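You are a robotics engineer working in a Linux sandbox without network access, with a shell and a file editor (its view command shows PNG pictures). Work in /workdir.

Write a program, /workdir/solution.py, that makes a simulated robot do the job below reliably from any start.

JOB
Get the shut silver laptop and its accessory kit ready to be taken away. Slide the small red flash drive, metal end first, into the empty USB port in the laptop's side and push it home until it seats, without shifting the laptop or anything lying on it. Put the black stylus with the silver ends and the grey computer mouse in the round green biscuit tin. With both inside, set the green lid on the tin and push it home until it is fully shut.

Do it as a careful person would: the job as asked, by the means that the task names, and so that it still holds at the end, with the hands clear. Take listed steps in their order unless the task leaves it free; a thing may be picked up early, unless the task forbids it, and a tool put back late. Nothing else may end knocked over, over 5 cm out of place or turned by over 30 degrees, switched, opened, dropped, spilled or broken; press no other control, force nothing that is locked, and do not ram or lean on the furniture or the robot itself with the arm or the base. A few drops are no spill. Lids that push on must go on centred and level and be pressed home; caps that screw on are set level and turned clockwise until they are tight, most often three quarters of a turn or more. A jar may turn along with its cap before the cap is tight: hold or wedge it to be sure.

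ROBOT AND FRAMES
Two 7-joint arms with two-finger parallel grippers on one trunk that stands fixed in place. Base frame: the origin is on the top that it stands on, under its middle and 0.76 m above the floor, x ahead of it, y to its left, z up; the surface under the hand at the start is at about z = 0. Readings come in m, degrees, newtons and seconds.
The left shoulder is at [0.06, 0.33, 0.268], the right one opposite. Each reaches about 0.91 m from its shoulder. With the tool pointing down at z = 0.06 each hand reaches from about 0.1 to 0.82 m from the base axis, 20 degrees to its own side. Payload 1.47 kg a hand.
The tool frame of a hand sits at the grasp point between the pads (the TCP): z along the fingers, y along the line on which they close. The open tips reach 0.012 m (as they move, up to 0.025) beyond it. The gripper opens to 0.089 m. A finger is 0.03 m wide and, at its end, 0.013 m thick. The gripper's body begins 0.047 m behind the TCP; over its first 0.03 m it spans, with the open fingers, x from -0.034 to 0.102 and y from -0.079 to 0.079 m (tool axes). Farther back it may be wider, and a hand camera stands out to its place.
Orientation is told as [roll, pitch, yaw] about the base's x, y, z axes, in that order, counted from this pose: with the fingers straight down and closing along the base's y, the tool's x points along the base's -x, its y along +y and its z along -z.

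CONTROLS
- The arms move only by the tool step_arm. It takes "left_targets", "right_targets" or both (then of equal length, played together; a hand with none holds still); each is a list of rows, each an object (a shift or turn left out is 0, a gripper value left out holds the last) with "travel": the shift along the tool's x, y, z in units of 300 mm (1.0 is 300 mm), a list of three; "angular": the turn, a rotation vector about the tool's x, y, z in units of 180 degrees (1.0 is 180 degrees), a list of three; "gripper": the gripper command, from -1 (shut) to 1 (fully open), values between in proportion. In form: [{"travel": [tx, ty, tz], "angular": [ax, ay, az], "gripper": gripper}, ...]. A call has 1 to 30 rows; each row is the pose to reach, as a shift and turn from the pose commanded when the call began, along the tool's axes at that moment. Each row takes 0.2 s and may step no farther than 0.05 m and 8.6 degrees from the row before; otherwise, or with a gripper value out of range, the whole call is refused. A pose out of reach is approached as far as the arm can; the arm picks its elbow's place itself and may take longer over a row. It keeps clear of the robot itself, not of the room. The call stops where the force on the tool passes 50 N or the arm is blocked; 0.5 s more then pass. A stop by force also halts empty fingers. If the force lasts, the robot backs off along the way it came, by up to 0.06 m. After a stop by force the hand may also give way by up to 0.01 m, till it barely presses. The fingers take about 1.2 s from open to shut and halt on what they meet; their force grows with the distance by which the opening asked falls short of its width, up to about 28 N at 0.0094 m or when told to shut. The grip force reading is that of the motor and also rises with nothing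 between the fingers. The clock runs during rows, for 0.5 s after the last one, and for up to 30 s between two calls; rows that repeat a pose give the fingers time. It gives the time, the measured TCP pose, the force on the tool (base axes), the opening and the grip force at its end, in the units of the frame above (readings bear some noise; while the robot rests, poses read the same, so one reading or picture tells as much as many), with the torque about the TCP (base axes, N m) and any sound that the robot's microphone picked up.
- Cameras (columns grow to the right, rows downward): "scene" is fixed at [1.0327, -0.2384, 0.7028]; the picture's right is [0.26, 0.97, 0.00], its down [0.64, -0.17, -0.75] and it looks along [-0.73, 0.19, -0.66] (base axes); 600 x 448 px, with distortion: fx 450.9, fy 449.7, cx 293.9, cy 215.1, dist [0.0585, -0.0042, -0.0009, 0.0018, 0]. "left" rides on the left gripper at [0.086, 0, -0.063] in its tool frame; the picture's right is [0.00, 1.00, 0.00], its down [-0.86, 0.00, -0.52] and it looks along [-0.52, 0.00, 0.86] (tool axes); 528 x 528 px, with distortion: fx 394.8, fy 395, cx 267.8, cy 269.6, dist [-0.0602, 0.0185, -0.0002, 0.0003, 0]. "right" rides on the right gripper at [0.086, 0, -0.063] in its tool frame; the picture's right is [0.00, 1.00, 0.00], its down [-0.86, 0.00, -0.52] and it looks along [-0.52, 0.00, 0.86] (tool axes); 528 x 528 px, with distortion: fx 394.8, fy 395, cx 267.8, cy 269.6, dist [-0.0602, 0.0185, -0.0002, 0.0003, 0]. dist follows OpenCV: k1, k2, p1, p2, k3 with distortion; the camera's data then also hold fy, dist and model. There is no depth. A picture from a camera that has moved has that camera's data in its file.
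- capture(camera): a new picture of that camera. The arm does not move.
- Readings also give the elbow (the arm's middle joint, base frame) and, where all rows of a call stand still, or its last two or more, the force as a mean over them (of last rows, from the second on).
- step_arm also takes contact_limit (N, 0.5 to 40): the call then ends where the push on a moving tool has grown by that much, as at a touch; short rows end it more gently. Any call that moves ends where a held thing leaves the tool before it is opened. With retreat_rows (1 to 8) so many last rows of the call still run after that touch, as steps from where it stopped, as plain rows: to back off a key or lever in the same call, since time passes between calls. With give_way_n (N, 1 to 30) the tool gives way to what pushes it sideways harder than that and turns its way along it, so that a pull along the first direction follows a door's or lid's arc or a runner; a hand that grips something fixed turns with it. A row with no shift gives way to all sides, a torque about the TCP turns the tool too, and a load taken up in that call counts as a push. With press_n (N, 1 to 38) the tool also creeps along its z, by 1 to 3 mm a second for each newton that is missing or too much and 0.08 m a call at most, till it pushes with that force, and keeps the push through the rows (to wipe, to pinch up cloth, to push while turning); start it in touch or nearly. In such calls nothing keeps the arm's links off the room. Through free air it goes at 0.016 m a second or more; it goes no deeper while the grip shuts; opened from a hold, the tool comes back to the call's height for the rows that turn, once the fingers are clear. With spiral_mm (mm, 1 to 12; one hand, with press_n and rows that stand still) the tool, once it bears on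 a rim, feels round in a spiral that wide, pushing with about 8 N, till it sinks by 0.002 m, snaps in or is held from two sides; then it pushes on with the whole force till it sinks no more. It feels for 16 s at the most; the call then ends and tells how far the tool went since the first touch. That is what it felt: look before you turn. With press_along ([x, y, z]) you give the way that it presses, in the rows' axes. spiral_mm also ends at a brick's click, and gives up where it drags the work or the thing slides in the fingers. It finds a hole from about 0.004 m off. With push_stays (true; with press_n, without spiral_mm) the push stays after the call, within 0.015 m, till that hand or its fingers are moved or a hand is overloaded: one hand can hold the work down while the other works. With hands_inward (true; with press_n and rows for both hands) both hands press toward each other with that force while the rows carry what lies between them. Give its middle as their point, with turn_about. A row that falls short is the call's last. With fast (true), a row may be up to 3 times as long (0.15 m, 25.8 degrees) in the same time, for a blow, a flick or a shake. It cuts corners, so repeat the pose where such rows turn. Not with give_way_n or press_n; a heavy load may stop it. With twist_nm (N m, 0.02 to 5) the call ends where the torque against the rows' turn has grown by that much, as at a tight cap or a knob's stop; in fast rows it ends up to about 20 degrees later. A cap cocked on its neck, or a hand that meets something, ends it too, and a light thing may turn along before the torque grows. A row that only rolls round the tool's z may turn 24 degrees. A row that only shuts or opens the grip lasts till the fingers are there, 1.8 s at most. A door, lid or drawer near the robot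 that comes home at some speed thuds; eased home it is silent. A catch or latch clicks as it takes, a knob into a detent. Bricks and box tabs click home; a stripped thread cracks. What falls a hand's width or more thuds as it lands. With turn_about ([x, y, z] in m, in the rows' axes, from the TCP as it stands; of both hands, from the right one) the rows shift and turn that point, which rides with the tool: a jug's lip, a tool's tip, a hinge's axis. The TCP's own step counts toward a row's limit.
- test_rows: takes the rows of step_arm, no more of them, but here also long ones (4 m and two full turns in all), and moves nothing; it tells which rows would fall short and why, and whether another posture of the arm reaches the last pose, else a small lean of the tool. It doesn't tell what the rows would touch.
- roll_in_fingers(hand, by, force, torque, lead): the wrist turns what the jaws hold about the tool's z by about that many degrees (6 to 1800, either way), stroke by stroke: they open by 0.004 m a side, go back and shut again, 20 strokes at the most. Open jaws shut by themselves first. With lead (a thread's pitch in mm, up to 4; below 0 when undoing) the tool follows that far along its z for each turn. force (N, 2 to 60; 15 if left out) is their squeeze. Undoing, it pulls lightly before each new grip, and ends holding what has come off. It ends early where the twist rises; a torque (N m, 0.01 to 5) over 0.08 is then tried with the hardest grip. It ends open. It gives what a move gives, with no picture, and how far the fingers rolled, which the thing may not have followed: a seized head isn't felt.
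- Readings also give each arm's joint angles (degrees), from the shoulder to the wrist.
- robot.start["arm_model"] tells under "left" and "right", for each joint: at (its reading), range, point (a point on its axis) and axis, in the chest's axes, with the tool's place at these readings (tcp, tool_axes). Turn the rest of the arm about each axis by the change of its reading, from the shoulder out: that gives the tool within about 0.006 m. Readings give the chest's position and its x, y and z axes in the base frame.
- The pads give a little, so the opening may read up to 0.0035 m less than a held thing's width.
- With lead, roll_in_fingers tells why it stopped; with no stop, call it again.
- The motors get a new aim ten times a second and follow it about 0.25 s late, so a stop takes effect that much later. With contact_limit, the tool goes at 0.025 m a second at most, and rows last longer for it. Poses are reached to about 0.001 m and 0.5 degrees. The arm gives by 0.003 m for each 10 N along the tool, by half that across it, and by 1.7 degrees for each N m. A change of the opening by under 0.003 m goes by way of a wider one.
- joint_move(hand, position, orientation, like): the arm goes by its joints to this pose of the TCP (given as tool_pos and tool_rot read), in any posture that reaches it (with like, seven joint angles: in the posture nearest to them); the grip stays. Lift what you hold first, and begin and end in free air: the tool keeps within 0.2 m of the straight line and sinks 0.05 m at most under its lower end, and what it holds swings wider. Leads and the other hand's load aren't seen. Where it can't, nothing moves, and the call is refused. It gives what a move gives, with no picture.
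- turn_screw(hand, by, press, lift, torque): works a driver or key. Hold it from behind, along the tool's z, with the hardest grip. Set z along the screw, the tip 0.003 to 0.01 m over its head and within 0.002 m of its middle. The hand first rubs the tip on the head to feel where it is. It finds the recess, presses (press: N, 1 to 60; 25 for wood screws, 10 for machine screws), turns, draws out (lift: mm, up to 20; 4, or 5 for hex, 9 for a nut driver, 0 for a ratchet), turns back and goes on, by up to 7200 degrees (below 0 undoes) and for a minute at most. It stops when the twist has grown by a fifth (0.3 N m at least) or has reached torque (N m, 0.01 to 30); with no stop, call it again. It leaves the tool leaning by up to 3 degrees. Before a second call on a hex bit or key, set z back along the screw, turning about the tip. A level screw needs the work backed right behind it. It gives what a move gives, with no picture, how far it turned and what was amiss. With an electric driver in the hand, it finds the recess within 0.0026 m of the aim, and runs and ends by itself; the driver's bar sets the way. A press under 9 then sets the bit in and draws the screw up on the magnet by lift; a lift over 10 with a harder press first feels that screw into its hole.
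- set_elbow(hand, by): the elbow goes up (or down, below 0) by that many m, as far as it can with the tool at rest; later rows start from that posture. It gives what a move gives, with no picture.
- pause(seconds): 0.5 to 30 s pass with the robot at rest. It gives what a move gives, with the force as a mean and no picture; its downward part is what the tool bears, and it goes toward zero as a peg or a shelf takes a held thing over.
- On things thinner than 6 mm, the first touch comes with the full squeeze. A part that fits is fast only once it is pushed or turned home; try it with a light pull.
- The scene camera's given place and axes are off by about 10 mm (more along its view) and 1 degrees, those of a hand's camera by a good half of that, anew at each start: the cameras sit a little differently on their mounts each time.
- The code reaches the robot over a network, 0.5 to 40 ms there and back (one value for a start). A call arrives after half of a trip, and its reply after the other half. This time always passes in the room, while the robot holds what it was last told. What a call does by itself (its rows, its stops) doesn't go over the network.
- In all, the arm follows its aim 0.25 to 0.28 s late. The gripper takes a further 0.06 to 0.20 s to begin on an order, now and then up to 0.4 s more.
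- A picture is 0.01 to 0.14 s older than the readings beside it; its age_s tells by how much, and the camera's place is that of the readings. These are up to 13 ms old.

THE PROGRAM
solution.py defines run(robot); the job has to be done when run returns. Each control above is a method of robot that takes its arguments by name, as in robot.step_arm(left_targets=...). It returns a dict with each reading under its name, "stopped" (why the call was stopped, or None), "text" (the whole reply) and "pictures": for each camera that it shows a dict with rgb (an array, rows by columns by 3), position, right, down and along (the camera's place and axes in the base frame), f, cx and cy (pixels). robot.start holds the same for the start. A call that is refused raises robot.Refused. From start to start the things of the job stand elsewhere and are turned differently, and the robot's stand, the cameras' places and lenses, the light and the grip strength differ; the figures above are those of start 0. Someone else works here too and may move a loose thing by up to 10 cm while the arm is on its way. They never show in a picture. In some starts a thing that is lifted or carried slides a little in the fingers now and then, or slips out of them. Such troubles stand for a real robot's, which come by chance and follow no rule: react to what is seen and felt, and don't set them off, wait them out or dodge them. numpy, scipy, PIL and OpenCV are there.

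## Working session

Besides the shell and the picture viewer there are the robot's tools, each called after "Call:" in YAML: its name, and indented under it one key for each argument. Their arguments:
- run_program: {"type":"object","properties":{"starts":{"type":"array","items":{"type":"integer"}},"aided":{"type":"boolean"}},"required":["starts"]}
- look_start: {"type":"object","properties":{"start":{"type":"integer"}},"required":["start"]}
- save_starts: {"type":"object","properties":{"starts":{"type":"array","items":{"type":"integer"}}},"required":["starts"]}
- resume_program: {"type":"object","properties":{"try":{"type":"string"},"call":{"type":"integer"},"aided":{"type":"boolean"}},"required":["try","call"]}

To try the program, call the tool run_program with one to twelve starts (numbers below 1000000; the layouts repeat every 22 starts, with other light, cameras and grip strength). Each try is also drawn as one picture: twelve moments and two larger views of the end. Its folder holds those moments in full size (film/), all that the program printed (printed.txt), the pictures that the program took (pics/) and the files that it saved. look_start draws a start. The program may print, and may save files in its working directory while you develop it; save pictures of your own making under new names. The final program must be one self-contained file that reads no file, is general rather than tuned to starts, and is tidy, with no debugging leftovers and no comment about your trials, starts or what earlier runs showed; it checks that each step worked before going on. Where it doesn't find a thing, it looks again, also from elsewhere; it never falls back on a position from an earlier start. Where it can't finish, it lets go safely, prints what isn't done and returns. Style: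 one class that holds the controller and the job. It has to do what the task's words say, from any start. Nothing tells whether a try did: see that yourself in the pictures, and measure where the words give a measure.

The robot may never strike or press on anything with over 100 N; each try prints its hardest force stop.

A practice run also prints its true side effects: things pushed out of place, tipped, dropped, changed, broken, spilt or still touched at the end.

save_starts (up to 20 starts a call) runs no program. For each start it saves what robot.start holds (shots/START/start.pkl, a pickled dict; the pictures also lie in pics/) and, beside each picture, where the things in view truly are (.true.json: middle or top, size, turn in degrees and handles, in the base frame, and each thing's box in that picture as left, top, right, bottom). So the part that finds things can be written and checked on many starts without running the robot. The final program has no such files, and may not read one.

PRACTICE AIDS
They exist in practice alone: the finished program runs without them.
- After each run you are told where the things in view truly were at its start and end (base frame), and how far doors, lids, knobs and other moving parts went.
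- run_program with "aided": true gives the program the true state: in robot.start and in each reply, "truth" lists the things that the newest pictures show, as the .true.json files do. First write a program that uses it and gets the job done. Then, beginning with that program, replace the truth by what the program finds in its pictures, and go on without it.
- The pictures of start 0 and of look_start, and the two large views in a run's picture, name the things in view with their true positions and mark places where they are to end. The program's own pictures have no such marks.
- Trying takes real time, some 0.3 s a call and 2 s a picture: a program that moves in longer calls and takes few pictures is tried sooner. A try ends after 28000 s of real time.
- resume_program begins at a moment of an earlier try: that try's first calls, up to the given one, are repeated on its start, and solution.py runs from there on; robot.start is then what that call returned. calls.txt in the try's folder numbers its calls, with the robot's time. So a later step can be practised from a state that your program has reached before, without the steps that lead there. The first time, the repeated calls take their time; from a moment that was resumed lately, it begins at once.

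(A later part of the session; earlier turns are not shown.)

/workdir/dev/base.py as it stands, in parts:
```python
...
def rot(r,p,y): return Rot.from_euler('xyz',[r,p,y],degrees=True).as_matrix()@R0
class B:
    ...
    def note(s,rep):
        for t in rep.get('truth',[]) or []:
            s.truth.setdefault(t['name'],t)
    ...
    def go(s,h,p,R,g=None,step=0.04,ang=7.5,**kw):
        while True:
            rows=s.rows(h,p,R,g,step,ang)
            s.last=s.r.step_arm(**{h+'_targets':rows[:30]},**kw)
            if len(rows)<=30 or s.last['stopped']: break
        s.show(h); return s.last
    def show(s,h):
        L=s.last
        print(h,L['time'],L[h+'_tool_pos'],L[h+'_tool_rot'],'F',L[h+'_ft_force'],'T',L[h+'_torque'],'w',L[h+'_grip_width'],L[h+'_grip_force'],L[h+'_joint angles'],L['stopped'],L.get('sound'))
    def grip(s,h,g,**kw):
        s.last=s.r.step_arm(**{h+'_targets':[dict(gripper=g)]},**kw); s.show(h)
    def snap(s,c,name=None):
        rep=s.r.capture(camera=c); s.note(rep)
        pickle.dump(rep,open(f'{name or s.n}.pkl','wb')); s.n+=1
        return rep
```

```bash
cd /workdir; ls -R runs/003_start0; cut -c1-900 runs/003_start0/printed.txt; cat runs/003_start0/calls.txt | cut -c1-200
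```

```text
runs/003_start0:
0.pkl
1.pkl
2.pkl
3.pkl
4.pkl
5.pkl
6.pkl
7.pkl
8.pkl
calls.txt
film
film.png
pics
printed.txt
solution.py

runs/003_start0/film:
00_0s.png
01_0s.png
02_5s.png
03_5s.png
04_5s.png
05_11s.png
06_11s.png
07_14s.png
08_14s.png
09_14s.png
10_14s.png
11_14s.png

runs/003_start0/pics:
000_left.json
000_left.png
000_right.json
000_right.png
000_scene.json
000_scene.png
002_right.json
002_right.png
004_left.json
004_left.png
007_left.json
007_left.png
010_right.json
010_right.png
013_right.json
013_right.png
015_right.json
015_right.png
017_right.json
017_right.png
020_right.json
020_right.png
021_scene.json
021_scene.png
/workdir/runs/003_start0 ['.link', 'solution.py', 'printed.txt', 'pics'] ['Refused', '__class__', '__delattr__', '__dict__', '__dir__', '__doc__', '__eq__', '__firstlineno__', '__format__', '__ge__', '__getattr__', '__getattribute__', '__getstate__', '__gt__', '__hash__', '__init__', '__init_subclass__', '__le__', '__lt__', '__module__', '__ne__', '__new__', '__reduce__', '__reduce_ex__', '__repr__', '__setattr__', '__sizeof__', '__static_attributes__', '__str__', '__subclasshook__', '__weakref__', '_answer', '_n', 'start']
[{'name': 'stylus', 'centre': [0.601, -0.249, 0.005], 'size': [0.122, 0.014, 0.009], 'yaw': -160.0, 'tilt': 3, 'foot_top_z': [0.0, 0.01]}, {'name': 'tin', 'top': [0.293, -0.083, 0.004], 'size': [0.143, 0.143], 'yaw': -11.0}, {'name': 'computer mouse', 'centre': [0.079, -0.16, 0.019], 'size': [0.063, 0.112, 0.038], 'yaw': 124.0, 'tilt': 0, 'foot_top_z': [0.0, 0.038]}, {'name': 'biscuit tin', 'centre': [0.293, -0.083, 0.043], 'size': [0.196, 0.196, 0.085], 'yaw': -11.0, 'tilt': 0, 'foot_top_z': [0.0, 0.085]}, {'name': 'kitchen scale tare button', 'centre': [0.503, 0.035, 0.06], 'handles': [[0.503, 0.035, 0.062]],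 'moves': 'slides', 'axis': [0.03, 0.0, -1.0], 'now': -0.0, 'shut_open': [0.0, 0.002]}, {'name': 'kitchen scale', 'centre': [0.589, 0.09, 0.053], 'size': [0.17, 0.22, 0.018], 'yaw': -90.0, 'tilt': 2, 'foot_top_z': [0.04, 0.066]}, {'name': 'laptop lid', 'centre': [0.548, 0.05, 0.014
right 2.0 [0.4852, -0.2195, 0.1201] [-0.1, 0.3, 0.0] F [-0.5, 1.2, 0.9] T [-0.04, 0.0, -0.01] w 0.0888 0.1 [115.9, -20.0, -99.2, 131.0, -26.4, 49.1, -145.8] None None
1.9962375164031982 dict_keys(['stopped', 'text', 'time', 'left_tool_pos', 'left_tool_rot', 'left_ft_force', 'left_torque', 'left_grip_width', 'left_grip_force', 'left_joint angles', 'left_elbow', 'right_tool_pos', 'right_tool_rot', 'right_ft_force', 'right_torque', 'right_grip_width', 'right_grip_force', 'right_joint angles', 'right_elbow', "right joints allow a turn about the tool's z of", 'chest position', 'chest axes', 'truth', 'pictures']) time: 2.0
left_tool_pos: [0.3891, 0.044, 0.2962]
left_tool_rot: [0.0, 0.0, 0.0]
left_ft_force: [-0.3, -0.5, -0.7]
left_torque: [-0.03, 0.01, -0.02]
left_grip_width: 0.0888
left_grip_force: 0.0
left_joint angles: [32.5, -8.4, 7.9, 114.8, 1.2, 73.5, -140.0]
left_elbow: [0.0611, 0.3206, 0.5638]
right_tool_pos: [0.4852, -0.2195, 0.1201]
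right_tool_rot: [-0.1, 0.3, 0.0]
right_ft_force: [-0.5, 1.2, 0.9]
right_torque: [-0.04, 0.0, -0.01]
right_grip_width: 0.0888
right_grip_force: 0.1
right_joint angles: [115.9, -20.0, -99.2, 131.0, -26.4, 49.1, -145.8]
right_elbow: [0.1528, -0.4031, 0.5417]
right joints allow a turn about the tool's z of: [330.0, -50.0]
chest position: [0.0, -0.0, 0.268]
chest axes: [[1.0, 0.0, 0.0], [0.0, 1.0, 0.0], [0.0, 0.0, 1.0]] []
1.2149503231048584 dict_keys(['stopped', 'text', 'taken', 'truth', 'pictures']) taken
left 3.8 [0.2799, 0.2094, 0.2008] [-0.2, -0.1, 0.0] F [1.0, 0.5, 0.1] T [0.02, -0.03, 0.04] w 0.0888 0.0 [29.5, -45.3, -0.8, 158.6, -0.5, 66.6, -150.9] None None
left 5.1 [0.2801, 0.2123, 0.0785] [0.2, 0.2, 0.0] F [-0.7, 0.2, 0.3] T [0.02, -0.04, -0.01] w 0.0888 0.1 [29.9, -28.8, -2.2, 171.3, -1.8, 37.8, -150.5] None None
left 7.2 [0.2794, 0.3293, 0.3006] [0.0, -0.1, -0.1] F [0.1, 0.0, 0.0] T [-0.02, -0.01, 0.0] w 0.0888 0.2 [27.9, -56.3, -16.6, 145.2, -13.8, 89.9, -161.6] None None
right 8.1 [0.4863, -0.2206, 0.0496] [0.0, 0.1, 0.0] F [0.2, 0.0, -0.1] T [0.02, -0.02, -0.01] w 0.0888 0.0 [131.7, -27.3, -117.9, 132.6, -38.4, 40.7, -138.0] None None
right 10.5 [0.527, -0.1823, 0.0937] [-0.1, -0.3, 60.4] F [-0.2, -0.6, 0.8] T [0.0, -0.02, 0.0] w 0.0888 0.0 [127.9, -84.9, -82.2, 116.3, -82.1, 94.4, -175.5] None None
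right 11.2 [0.5277, -0.1823, 0.0923] [0.2, 0.1, 60.8] F [-1.4, 0.9, -0.4] T [-0.1, 0.02, 0.02] w 0.0888 0.1 [131.3, -99.0, -74.4, 115.5, -91.4, 108.0, -175.5] None None
right 12.0 [0.5277, -0.1827, 0.0927] [0.1, 0.2, 60.8] F [0.8, -0.1, -0.2] T [0.01, -0.01, 0.0] w 0.0888 0.1 [131.3, -98.9, -74.4, 115.5, -91.4, 108.0, -175.4] None None
right 13.3 [0.5277, -0.1826, 0.0927] [0.1, 0.2, 60.8] F [0.7, 0.3, -0.1] T [-0.02, -0.01, 0.02] w 0.0173 1.5 [131.3, -98.9, -74.4, 115.5, -91.4, 108.0, -175.4] None None
right 14.0 [0.5277, -0.1827, 0.0927] [0.1, 0.2, 60.8] F [-0.6, 0.3, -0.1] T [0.0, -0.01, -0.03] w 0.0 22.7 [131.3, -98.9, -74.4, 115.5, -91.4, 108.0, -175.4] None None
{'stopped': None, 'text': 'right hand would fall short: row 1 (row 1: joint 7 at its end (1 is at the shoulder); short by 0.439 m and 61.0 degrees; another posture of the arm reaches the last pose)', 'right hand would fall short': 'row 1 (row 1: joint 7 at its end (1 is at the shoulder); short by 0.439 m and 61.0 degrees; another posture of the arm reaches the last pose)', 'truth': [{'name': 'stylus', 'centre': [0.601, -0.249, 0.005], 'size': [0.122, 0.014, 0.009], 'yaw': -160.0, 'tilt': 3, 'foot_top_z': [0.0, 0.01]}, {'name': 'tin', 'top': [0.293, -0.083, 0.004], 'size': [0.143, 0.143], 'yaw': -11.0}, {'name': 'biscuit tin', 'centre': [0.293, -0.083, 0.043], 'size': [0.196, 0.196, 0.085], 'yaw': -11.0, 'tilt': 0, 'foot_top_z': [0.0, 0.085]}, {'name': 'flash drive', 'centre': [0.486, -0.22, 0.004], 'size': [0.015, 0.007, 0.052], 'yaw': -90.0, 'tilt': 90, 'foot_top_z': [0.0, 0.007]}, {'na
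1 2.0 s step_arm
2 2.0 s capture
3 3.8 s step_arm
4 3.8 s capture
5 5.1 s step_arm
6 5.1 s capture
7 7.2 s step_arm
8 8.1 s step_arm
9 8.2 s capture
10 10.5 s step_arm
11 10.5 s capture
12 11.2 s step_arm
13 11.3 s capture
14 12.0 s step_arm
15 12.0 s capture
16 13.3 s step_arm
17 14.0 s step_arm
18 14.0 s capture
19 14.0 s capture
20 14.1 s test_rows
```

View /workdir/runs/003_start0/film.png

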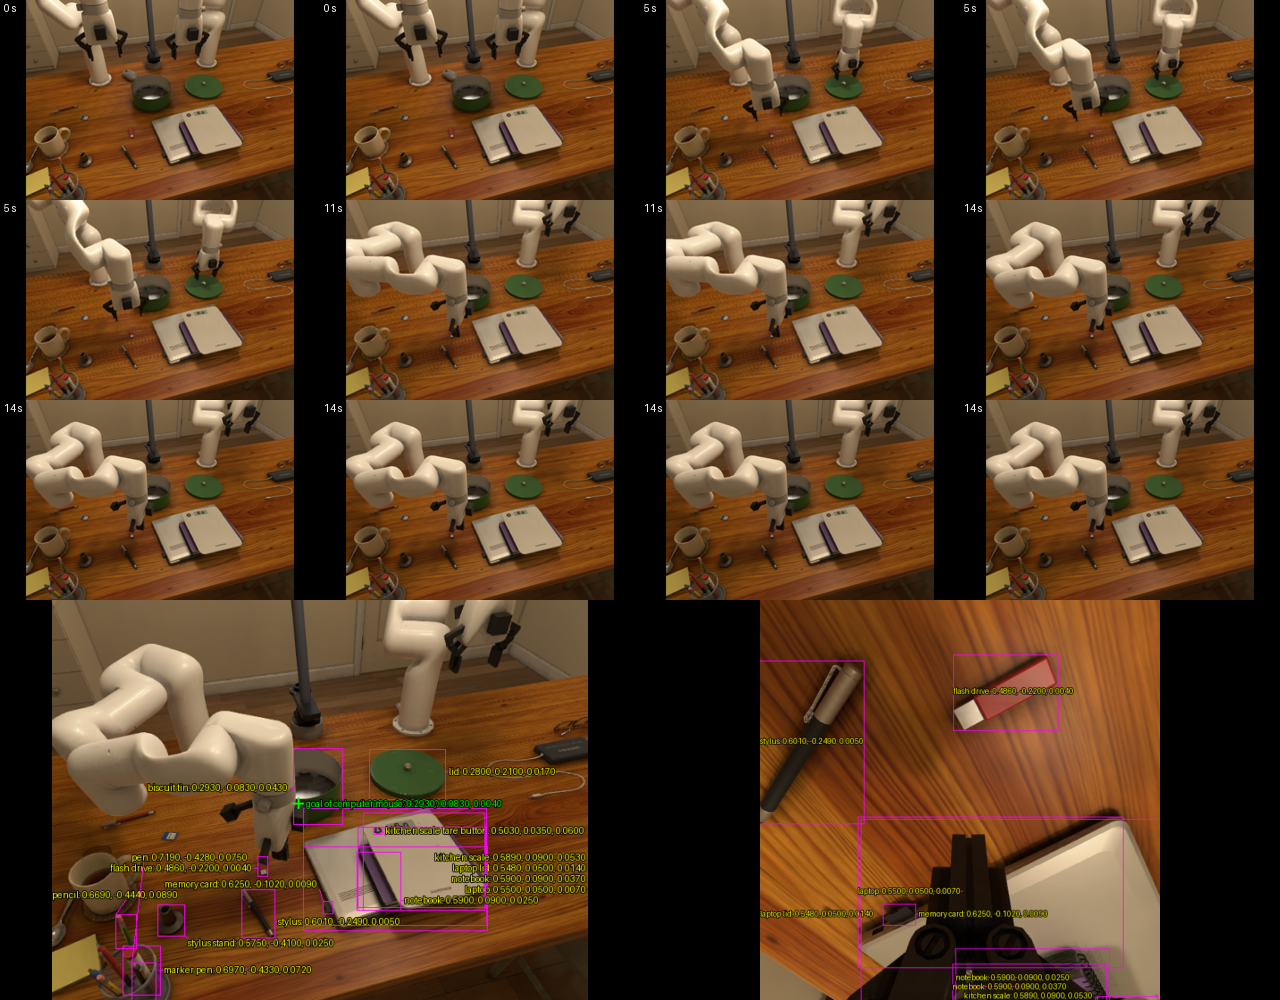

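```bash
cd /workdir; cat > dev/mont.py <<'EOF'
import sys,cv2,numpy as np
out=sys.argv[1]; cols=int(sys.argv[2]); sc=float(sys.argv[3]); fs=sys.argv[4:]
ims=[]
for f in fs:
    im=cv2.imread(f); im=cv2.resize(im,None,fx=sc,fy=sc,interpolation=cv2.INTER_AREA if sc<1 else cv2.INTER_CUBIC)
    p=f.split('/')
    cv2.putText(im,(p[1] if len(p)>2 else '')+' '+p[-1][:-4],(4,16),0,0.5,(0,255,255),1); ims.append(im)
H=max(i.shape[0] for i in ims); W=max(i.shape[1] for i in ims)
ims=[cv2.copyMakeBorder(i,0,H-i.shape[0],0,W-i.shape[1],0) for i in ims]
while len(ims)%cols: ims.append(np.zeros_like(ims[0]))
cv2.imwrite(out,np.vstack([np.hstack(ims[i:i+cols]) for i in range(0,len(ims),cols)]))
EOF
P=runs/003_start0/pics; python3 dev/mont.py dev/m.png 3 1 $P/002_right.png $P/004_left.png $P/007_left.png $P/010_right.png $P/013_right.png $P/020_right.png
```

```text
(no output)
```

View /workdir/dev/m.png

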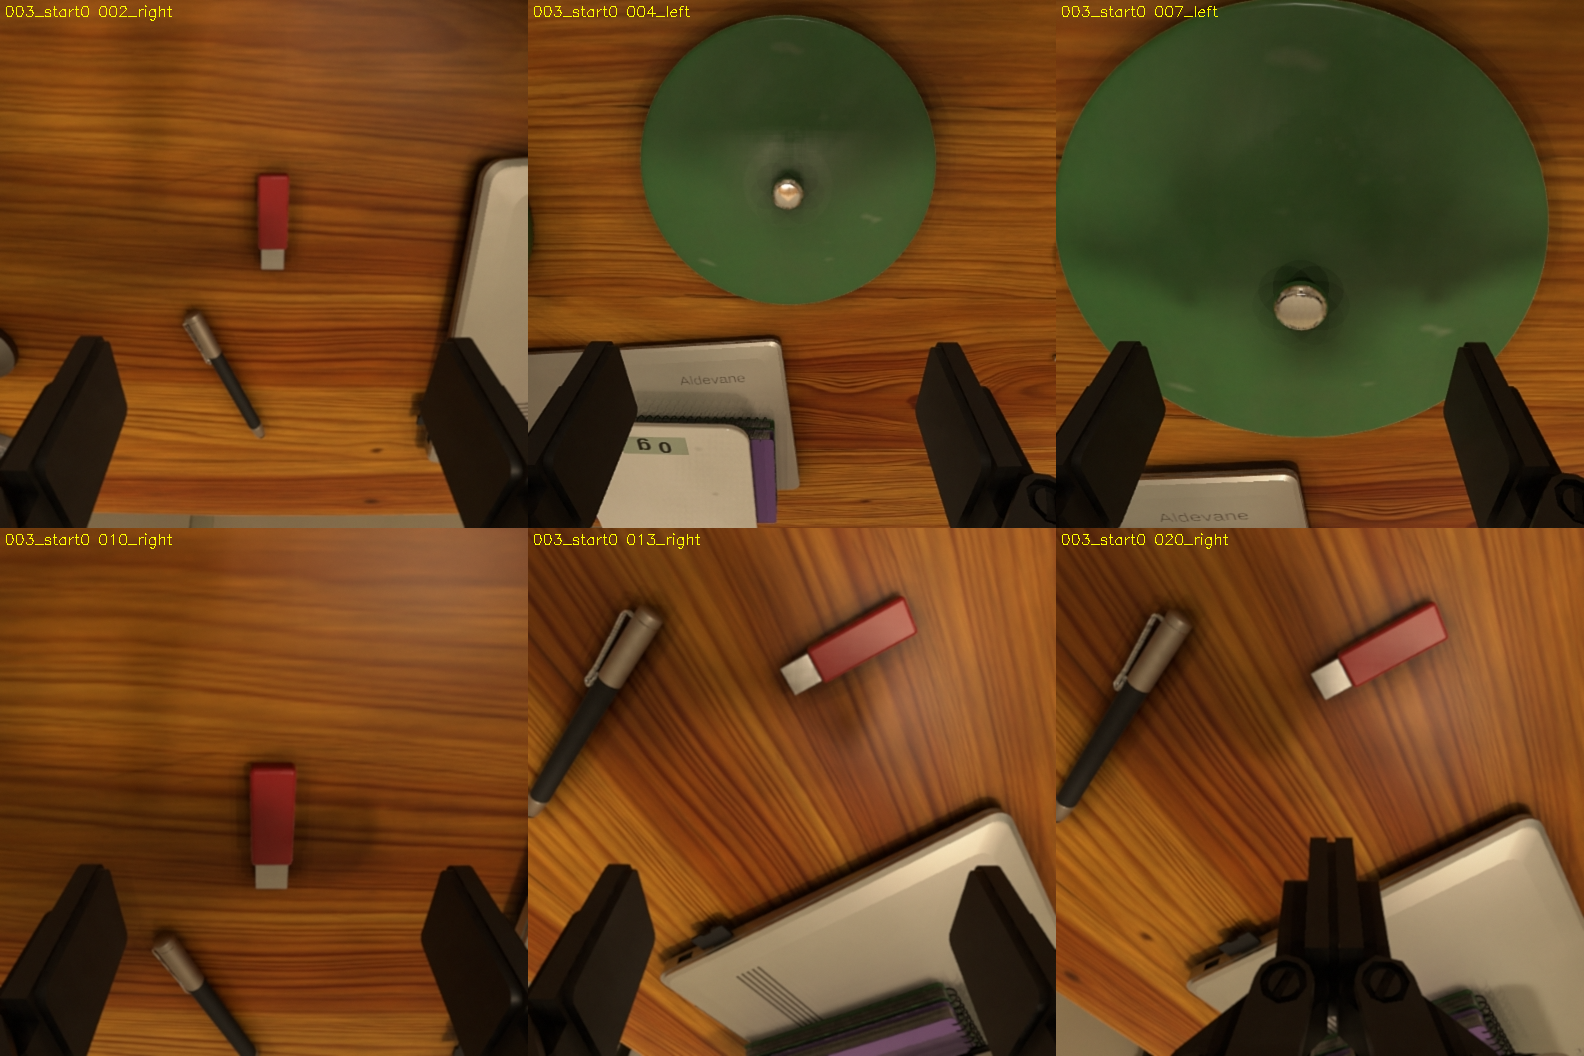

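```bash
cd /workdir; cat > dev/e2.py <<'EOF'
def run(robot):
    b=B(robot)
    b.go('left',[0.28,0.33,0.3],rot(0,0,0))
    b.last=robot.joint_move(hand='right',position=[0.6,-0.2,0.2],orientation=[0,0,95],like=[15,0,0,90,0,80,100]); b.show('right'); print(b.last['text'])
    b.snap('right')
    b.go('right',[0.64,-0.16,0.08],rot(0,0,95)); b.snap('right')
    b.go('right',[0.64,-0.14,0.04],rot(0,0,95)); b.snap('right')
    for t,z in ((20,0.04),(35,0.04)):
        R=Rot.from_euler('z',5,degrees=True).as_matrix()@Rot.from_euler('x',t,degrees=True).as_matrix()@rot(0,0,90)
        b.go('right',[0.64,-0.135,z],R); b.snap('right')
    b.go('right',[0.56,-0.142,0.04],R); b.snap('right')
    b.go('right',[0.48,-0.149,0.05],R); b.snap('right')
    b.snap('scene')
EOF
cat dev/base.py dev/e2.py > solution.py
```

```text
(no output)
```

Call:
run_program:
  starts: [0]

```text
start 0: the program ran to its end; ended at 15 s after 16 calls; force stops 0; side effects: none; picture: runs/004_start0/film.png
truly, at the start (base frame, m): stylus middle [0.601, -0.249, 0.005], turned -160.0 degrees; tin top [0.293, -0.083, 0.004], turned -11.0 degrees; computer mouse middle [0.079, -0.16, 0.019], turned 124.0 degrees; biscuit tin middle [0.293, -0.083, 0.043], turned -11.0 degrees; kitchen scale tare button middle [0.503, 0.035, 0.06], slid to -0.0 (shut 0.0, open 0.002); kitchen scale middle [0.589, 0.09, 0.053], turned -90.0 degrees; laptop lid middle [0.548, 0.05, 0.014], turned to -0.0 degrees (shut 0.0, open 105.0); notebook middle [0.59, 0.09, 0.037], turned 0.0 degrees; laptop middle [0.55, 0.05, 0.007], turned -85.0 degrees; notebook middle [0.59, 0.09, 0.025], turned 0.0 degrees; lid middle [0.28, 0.21, 0.017], turned -90.0 degrees; flash drive middle [0.486, -0.22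, 0.004], turned -90.0 degrees; memory card middle [0.342, -0.415, 0.001], turned -20.0 degrees; memory card middle [0.625, -0.102, 0.009], turned 5.0 degrees; mug middle [0.48, -0.51, 0.053], turned 115.0 degrees; stylus stand middle [0.575, -0.41, 0.025], turned -90.0 degrees
truly, at the end (base frame, m): stylus middle [0.601, -0.249, 0.005], turned -160.0 degrees; tin top [0.293, -0.083, 0.004], turned -11.0 degrees; computer mouse middle [0.079, -0.16, 0.019], turned 124.0 degrees; biscuit tin middle [0.293, -0.083, 0.043], turned -11.0 degrees; flash drive middle [0.486, -0.22, 0.004], turned -90.0 degrees; memory card middle [0.625, -0.102, 0.009], turned 5.0 degrees; kitchen scale tare button middle [0.503, 0.035, 0.06], slid to -0.0 (shut 0.0, open 0.002); laptop lid middle [0.548, 0.05, 0.014], turned to -0.0 degrees (shut 0.0, open 105.0); laptop middle [0.55, 0.05, 0.007], turned -85.0 degrees; kitchen scale middle [0.589, 0.09, 0.053], turned -90.0 degrees; notebook middle [0.59, 0.09, 0.037], turned 0.0 degrees; notebook middle [0.59, 0.09, 0.025], turned 0.0 degrees; stylus stand middle [0.575, -0.41, 0.025], turned -90.0 degrees; memory card middle [0.342, -0.415, 0.001], turned -20.0 degrees; lid middle [0.28, 0.21, 0.017], turned -90.0 degrees; pencil middle [0.669, -0.444, 0.089], turned -9.0 degrees
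truly, parts that move: kitchen scale tare button slides from 0 (shut) to 2 (open) mm: -0 at the start, -0 to -0 on the way, -0 at the end; laptop lid turns from 0 (shut) to 105 (open) degrees: -0 at the start, -0 to -0 on the way, -0 at the end
left 2.3 [0.2792, 0.3307, 0.2993] [-0.1, -0.1, 0.0] F [-0.4, 0.3, -0.3] T [0.0, -0.03, 0.02] w 0.0888 0.0 [28.4, -56.6, -17.3, 145.4, -14.3, 89.9, -161.3] None None
right 7.7 [0.6, -0.2, 0.2001] [-0.2, 0.0, 95.1] F [-0.7, 0.9, -0.1] T [-0.02, 0.01, 0.0] w 0.0888 0.1 [16.5, 17.5, -3.3, 99.4, 1.0, 63.0, 97.8] None None
time: 7.7
left_tool_pos: [0.2795, 0.3303, 0.2996]
left_tool_rot: [0.0, 0.0, 0.0]
left_ft_force: [-0.8, -0.4, -0.3]
left_torque: [-0.01, 0.05, 0.01]
left_grip_width: 0.0888
left_grip_force: 0.1
left_joint angles: [28.5, -56.5, -17.2, 145.3, -14.3, 89.9, -161.3]
left_elbow: [-0.1254, 0.4453, 0.4709]
right_tool_pos: [0.6, -0.2, 0.2001]
right_tool_rot: [-0.2, 0.0, 95.1]
right_ft_force: [-0.7, 0.9, -0.1]
right_torque: [-0.02, 0.01, 0.0]
right_grip_width: 0.0888
right_grip_force: 0.1
right_joint angles: [16.5, 17.5, -3.3, 99.4, 1.0, 63.0, 97.8]
right_elbow: [0.1922, -0.2936, 0.5319]
chest position: [0.0, -0.0, 0.268]
chest axes: [[1.0, 0.0, 0.0], [0.0, 1.0, 0.0], [0.0, 0.0, 1.0]]
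right 9.2 [0.6388, -0.1594, 0.0799] [0.1, -0.1, 95.1] F [-0.5, 0.3, -0.9] T [0.01, 0.0, 0.02] w 0.0888 0.1 [16.7, 34.9, -0.3, 93.3, 0.4, 51.9, 101.1] None None
right 10.1 [0.6409, -0.1401, 0.04] [0.0, -0.1, 95.1] F [0.9, -0.4, -0.4] T [0.02, 0.03, 0.0] w 0.0888 0.0 [18.3, 40.1, -0.3, 91.9, 0.4, 48.0, 102.8] None None
right 11.3 [0.6398, -0.1346, 0.0402] [0.2, -19.8, 94.7] F [0.5, -0.3, -0.4] T [-0.02, -0.02, -0.02] w 0.0888 0.1 [3.5, 39.9, 11.6, 95.6, 17.7, 44.1, 84.8] None None
right 12.7 [0.6408, -0.1361, 0.0399] [-0.4, -35.2, 95.1] F [0.3, 0.0, 0.4] T [-0.03, -0.05, 0.01] w 0.0888 0.1 [-8.3, 43.2, 20.6, 95.8, 30.4, 45.5, 69.9] None None
right 13.8 [0.5588, -0.1412, 0.0403] [0.2, -34.8, 95.0] F [0.3, 0.7, -0.6] T [-0.02, -0.01, 0.01] w 0.0888 0.1 [-12.2, 31.2, 24.3, 116.1, 37.4, 39.0, 63.2] None None
right 14.8 [0.4812, -0.1495, 0.0499] [0.0, -34.8, 94.6] F [-0.2, 0.1, 0.1] T [0.03, -0.01, -0.02] w 0.0888 0.0 [-18.5, 19.1, 30.8, 133.3, 46.5, 35.5, 56.3] None None
```

```bash
cd /workdir; P=runs/004_start0/pics; python3 dev/mont.py dev/m.png 3 1.2 $(ls $P/0*_right.png | tail -6)
```

```text
(no output)
```

View /workdir/dev/m.png

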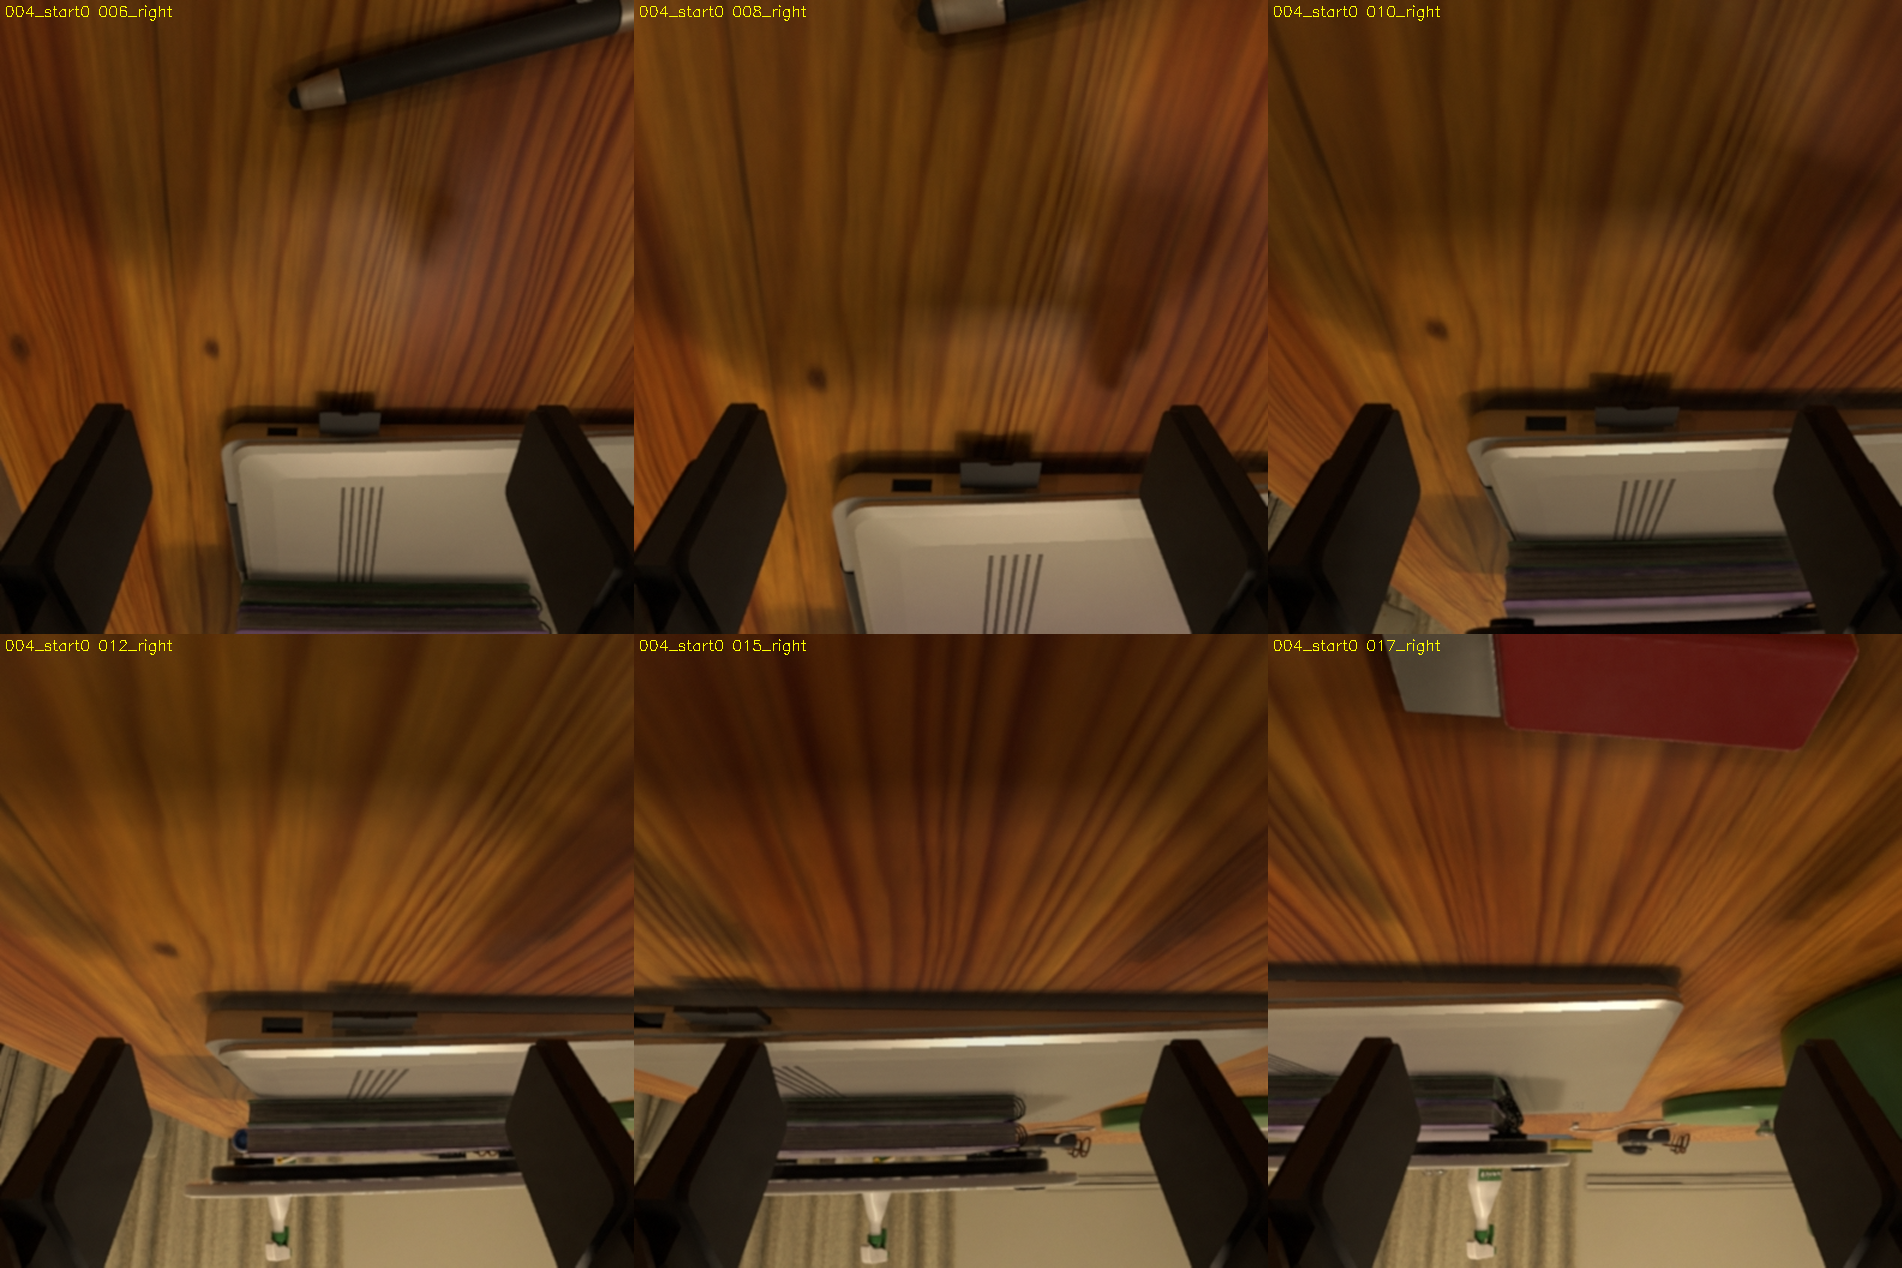

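```bash
cd /workdir; python3 -c "
import cv2,numpy as np
P='runs/004_start0/pics/'
o=[]
for n,(x,y) in (('008',(150,360)),('010',(150,300)),('012',(150,280))):
    im=cv2.imread(P+n+'_right.png')[y:y+80,x:x+220]
    im=(255*(im/255.)**0.6).astype(np.uint8)
    o.append(cv2.resize(im,None,fx=6,fy=6,interpolation=cv2.INTER_CUBIC))
cv2.imwrite('dev/m.png',np.vstack(o))
"; python3 - <<'EOF'
import pickle,numpy as np
for s in (0,1,2,3,9):
    d=pickle.load(open(f'/workdir/shots/{s}/start.pkl','rb'))
    from scipy.spatial.transform import Rotation as Rot
    for h in ('left','right'):
        p=d['pictures'][h]; R=Rot.from_euler('xyz',d[h+'_tool_rot'],degrees=True).as_matrix()@np.diag([-1.,1,-1])
        print(s,h,R.T@(p['position']-d[h+'_tool_pos']),R.T@p['right'],R.T@p['along'],p['f'],p['fy'],p['cx'],p['cy'],p['dist'],p['rgb'].shape)
    p=d['pictures']['scene']; print(p['position'],p['f'],p['rgb'].shape)
EOF
```

```text
0 left [ 0.086   0.0002 -0.0629] [ 9.0e-04  1.0e+00 -1.1e-03] [-0.5178  0.0014  0.8555] 394.8 395.0 267.8 269.6 [-0.0602  0.0185 -0.0002  0.0003  0.    ] (528, 528, 3)
0 right [ 0.0869 -0.0004 -0.0631] [ 0.0012  1.     -0.0013] [-0.5183  0.0018  0.8552] 394.8 395.0 267.8 269.6 [-0.0602  0.0185 -0.0002  0.0003  0.    ] (528, 528, 3)
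[ 1.0327 -0.2384  0.7028] 450.9 (448, 600, 3)
1 left [ 0.0864 -0.0002 -0.0629] [-3.e-04  1.e+00  3.e-04] [-5.188e-01 -5.000e-04  8.549e-01] 394.8 395.0 267.8 269.6 [-0.0602  0.0185 -0.0002  0.0003  0.    ] (528, 528, 3)
1 right [ 0.0858  0.0006 -0.063 ] [-3.e-04  1.e+00  5.e-04] [-5.195e-01 -5.000e-04  8.544e-01] 394.8 395.0 267.8 269.6 [-0.0602  0.0185 -0.0002  0.0003  0.    ] (528, 528, 3)
[ 1.2584 -0.5353  0.9879] 615.1 (448, 600, 3)
2 left [ 0.0867 -0.0003 -0.0632] [-4.e-04  1.e+00  0.e+00] [-5.177e-01 -2.000e-04  8.556e-01] 394.8 395.0 267.8 269.6 [-0.0602  0.0185 -0.0002  0.0003  0.    ] (528, 528, 3)
2 right [ 0.0859  0.0007 -0.0632] [-2.e-04  1.e+00  1.e-04] [-5.177e-01 -1.000e-04  8.556e-01] 394.8 395.0 267.8 269.6 [-0.0602  0.0185 -0.0002  0.0003  0.    ] (528, 528, 3)
[0.7966 0.2775 0.9172] 420.4 (448, 600, 3)
3 left [ 0.0863 -0.0006 -0.0632] [ 3.0e-04  1.0e+00 -1.4e-03] [-0.5165  0.0013  0.8563] 394.8 395.0 267.8 269.6 [-0.0602  0.0185 -0.0002  0.0003  0.    ] (528, 528, 3)
3 right [ 0.0863  0.0013 -0.063 ] [ 1.0e-04  1.0e+00 -1.3e-03] [-0.5164  0.0013  0.8564] 394.8 395.0 267.8 269.6 [-0.0602  0.0185 -0.0002  0.0003  0.    ] (528, 528, 3)
[ 1.1947 -0.0577  1.0459] 615.1 (448, 600, 3)
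9 left [ 0.0863  0.     -0.063 ] [-1.3e-03  1.0e+00 -6.0e-04] [-5.179e-01 -1.000e-04  8.554e-01] 394.8 395.0 267.8 269.6 [-0.0602  0.0185 -0.0002  0.0003  0.    ] (528, 528, 3)
9 right [ 0.0854  0.0002 -0.0629] [-2.e-03  1.e+00 -5.e-04] [-5.177e-01 -7.000e-04  8.556e-01] 394.8 395.0 267.8 269.6 [-0.0602  0.0185 -0.0002  0.0003  0.    ] (528, 528, 3)
[0.9688 0.4066 0.6724] 596.7 (448, 600, 3)
```

View /workdir/dev/m.png

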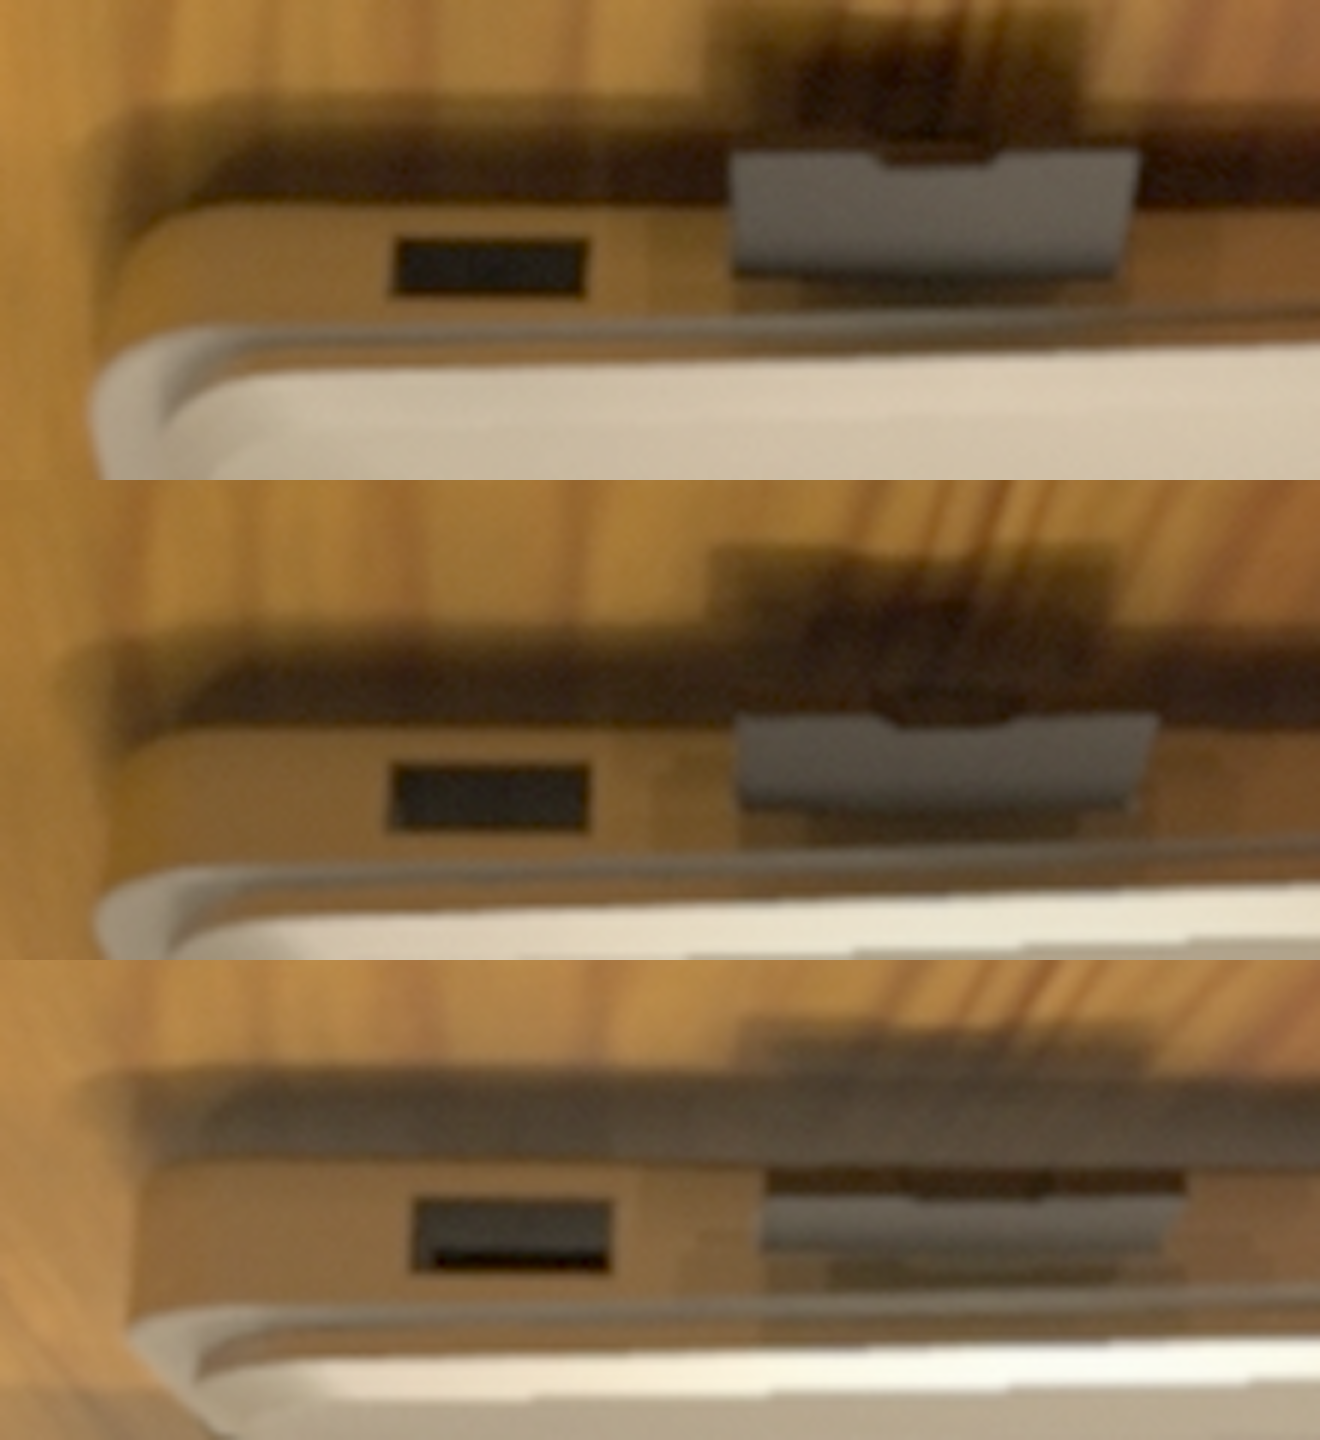

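```bash
cd /workdir; python3 - <<'EOF'
s=open('dev/base.py').read()
s=s.replace("""        rep=s.r.capture(camera=c); s.note(rep)
""","""        s.last=s.r.pause(seconds=0.6)
        rep=s.r.capture(camera=c); s.note(rep); rep['state']=s.last
""")
open('dev/base.py','w').write(s)
EOF
cat > dev/e3.py <<'EOF'
def Rz(a): return Rot.from_euler('z',a,degrees=True).as_matrix()
def Ry(a): return Rot.from_euler('y',a,degrees=True).as_matrix()
def Rx(a): return Rot.from_euler('x',a,degrees=True).as_matrix()
def run(robot):
    b=B(robot)
    b.go('left',[0.28,0.33,0.3],rot(0,0,0))
    b.last=robot.joint_move(hand='right',position=[0.48,-0.25,0.25],orientation=[0,0,90],like=[15,0,0,90,0,80,100]); b.show('right')
    for z in (0.25,0.13):
        for yaw in ((90,135,180,225,270,315) if z>0.2 else (315,270,225,180,135,90)):
            b.go('right',[0.48,-0.25,z],rot(0,0,yaw)); b.snap('right')
    for R in (rot(0,0,90)@Ry(20),rot(0,0,90)@Ry(-15),rot(0,0,90)@Rx(20),rot(0,0,90)@Rx(-20)):
        b.go('right',[0.48,-0.25,0.15],R); b.snap('right')
    b.go('right',[0.64,-0.16,0.12],rot(0,0,95)); b.snap('right')
    b.go('right',[0.65,-0.15,0.05],rot(0,0,95)); b.snap('right')
    b.go('right',[0.65,-0.12,0.05],rot(0,0,95)); b.snap('right')
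    b.go('right',[0.65,-0.15,0.04],rot(0,0,95)); 
    b.go('right',[0.65,-0.15,0.04],rot(0,0,95),g=-1); b.grip('right',-1); b.snap('right')
    b.go('right',[0.65,-0.15,0.0],rot(0,0,95),step=0.002,contact_limit=3); b.snap('right'); b.show('right')
    b.go('right',[0.65,-0.15,0.04],rot(0,0,95)); b.grip('right',-0.6); 
    b.go('right',[0.65,-0.15,0.0],rot(0,0,95),step=0.002,contact_limit=3); b.snap('right'); b.show('right')
    b.go('right',[0.65,-0.15,0.04],rot(0,0,95)); b.grip('right',-0.2); 
    b.go('right',[0.65,-0.15,0.0],rot(0,0,95),step=0.002,contact_limit=3); b.snap('right'); b.show('right')
    b.go('right',[0.65,-0.15,0.04],rot(0,0,95)); b.grip('right',0.4); 
    b.go('right',[0.65,-0.15,0.0],rot(0,0,95),step=0.002,contact_limit=3); b.snap('right'); b.show('right')
    b.go('right',[0.65,-0.15,0.04],rot(0,0,95)); b.grip('right',1); 
    b.go('right',[0.65,-0.15,0.0],rot(0,0,95),step=0.002,contact_limit=3); b.snap('right'); b.show('right'); print(b.last['text'])
    b.go('right',[0.65,-0.15,0.1],rot(0,0,95))
EOF
cat dev/base.py dev/e3.py > solution.py
```

```text
(no output)
```

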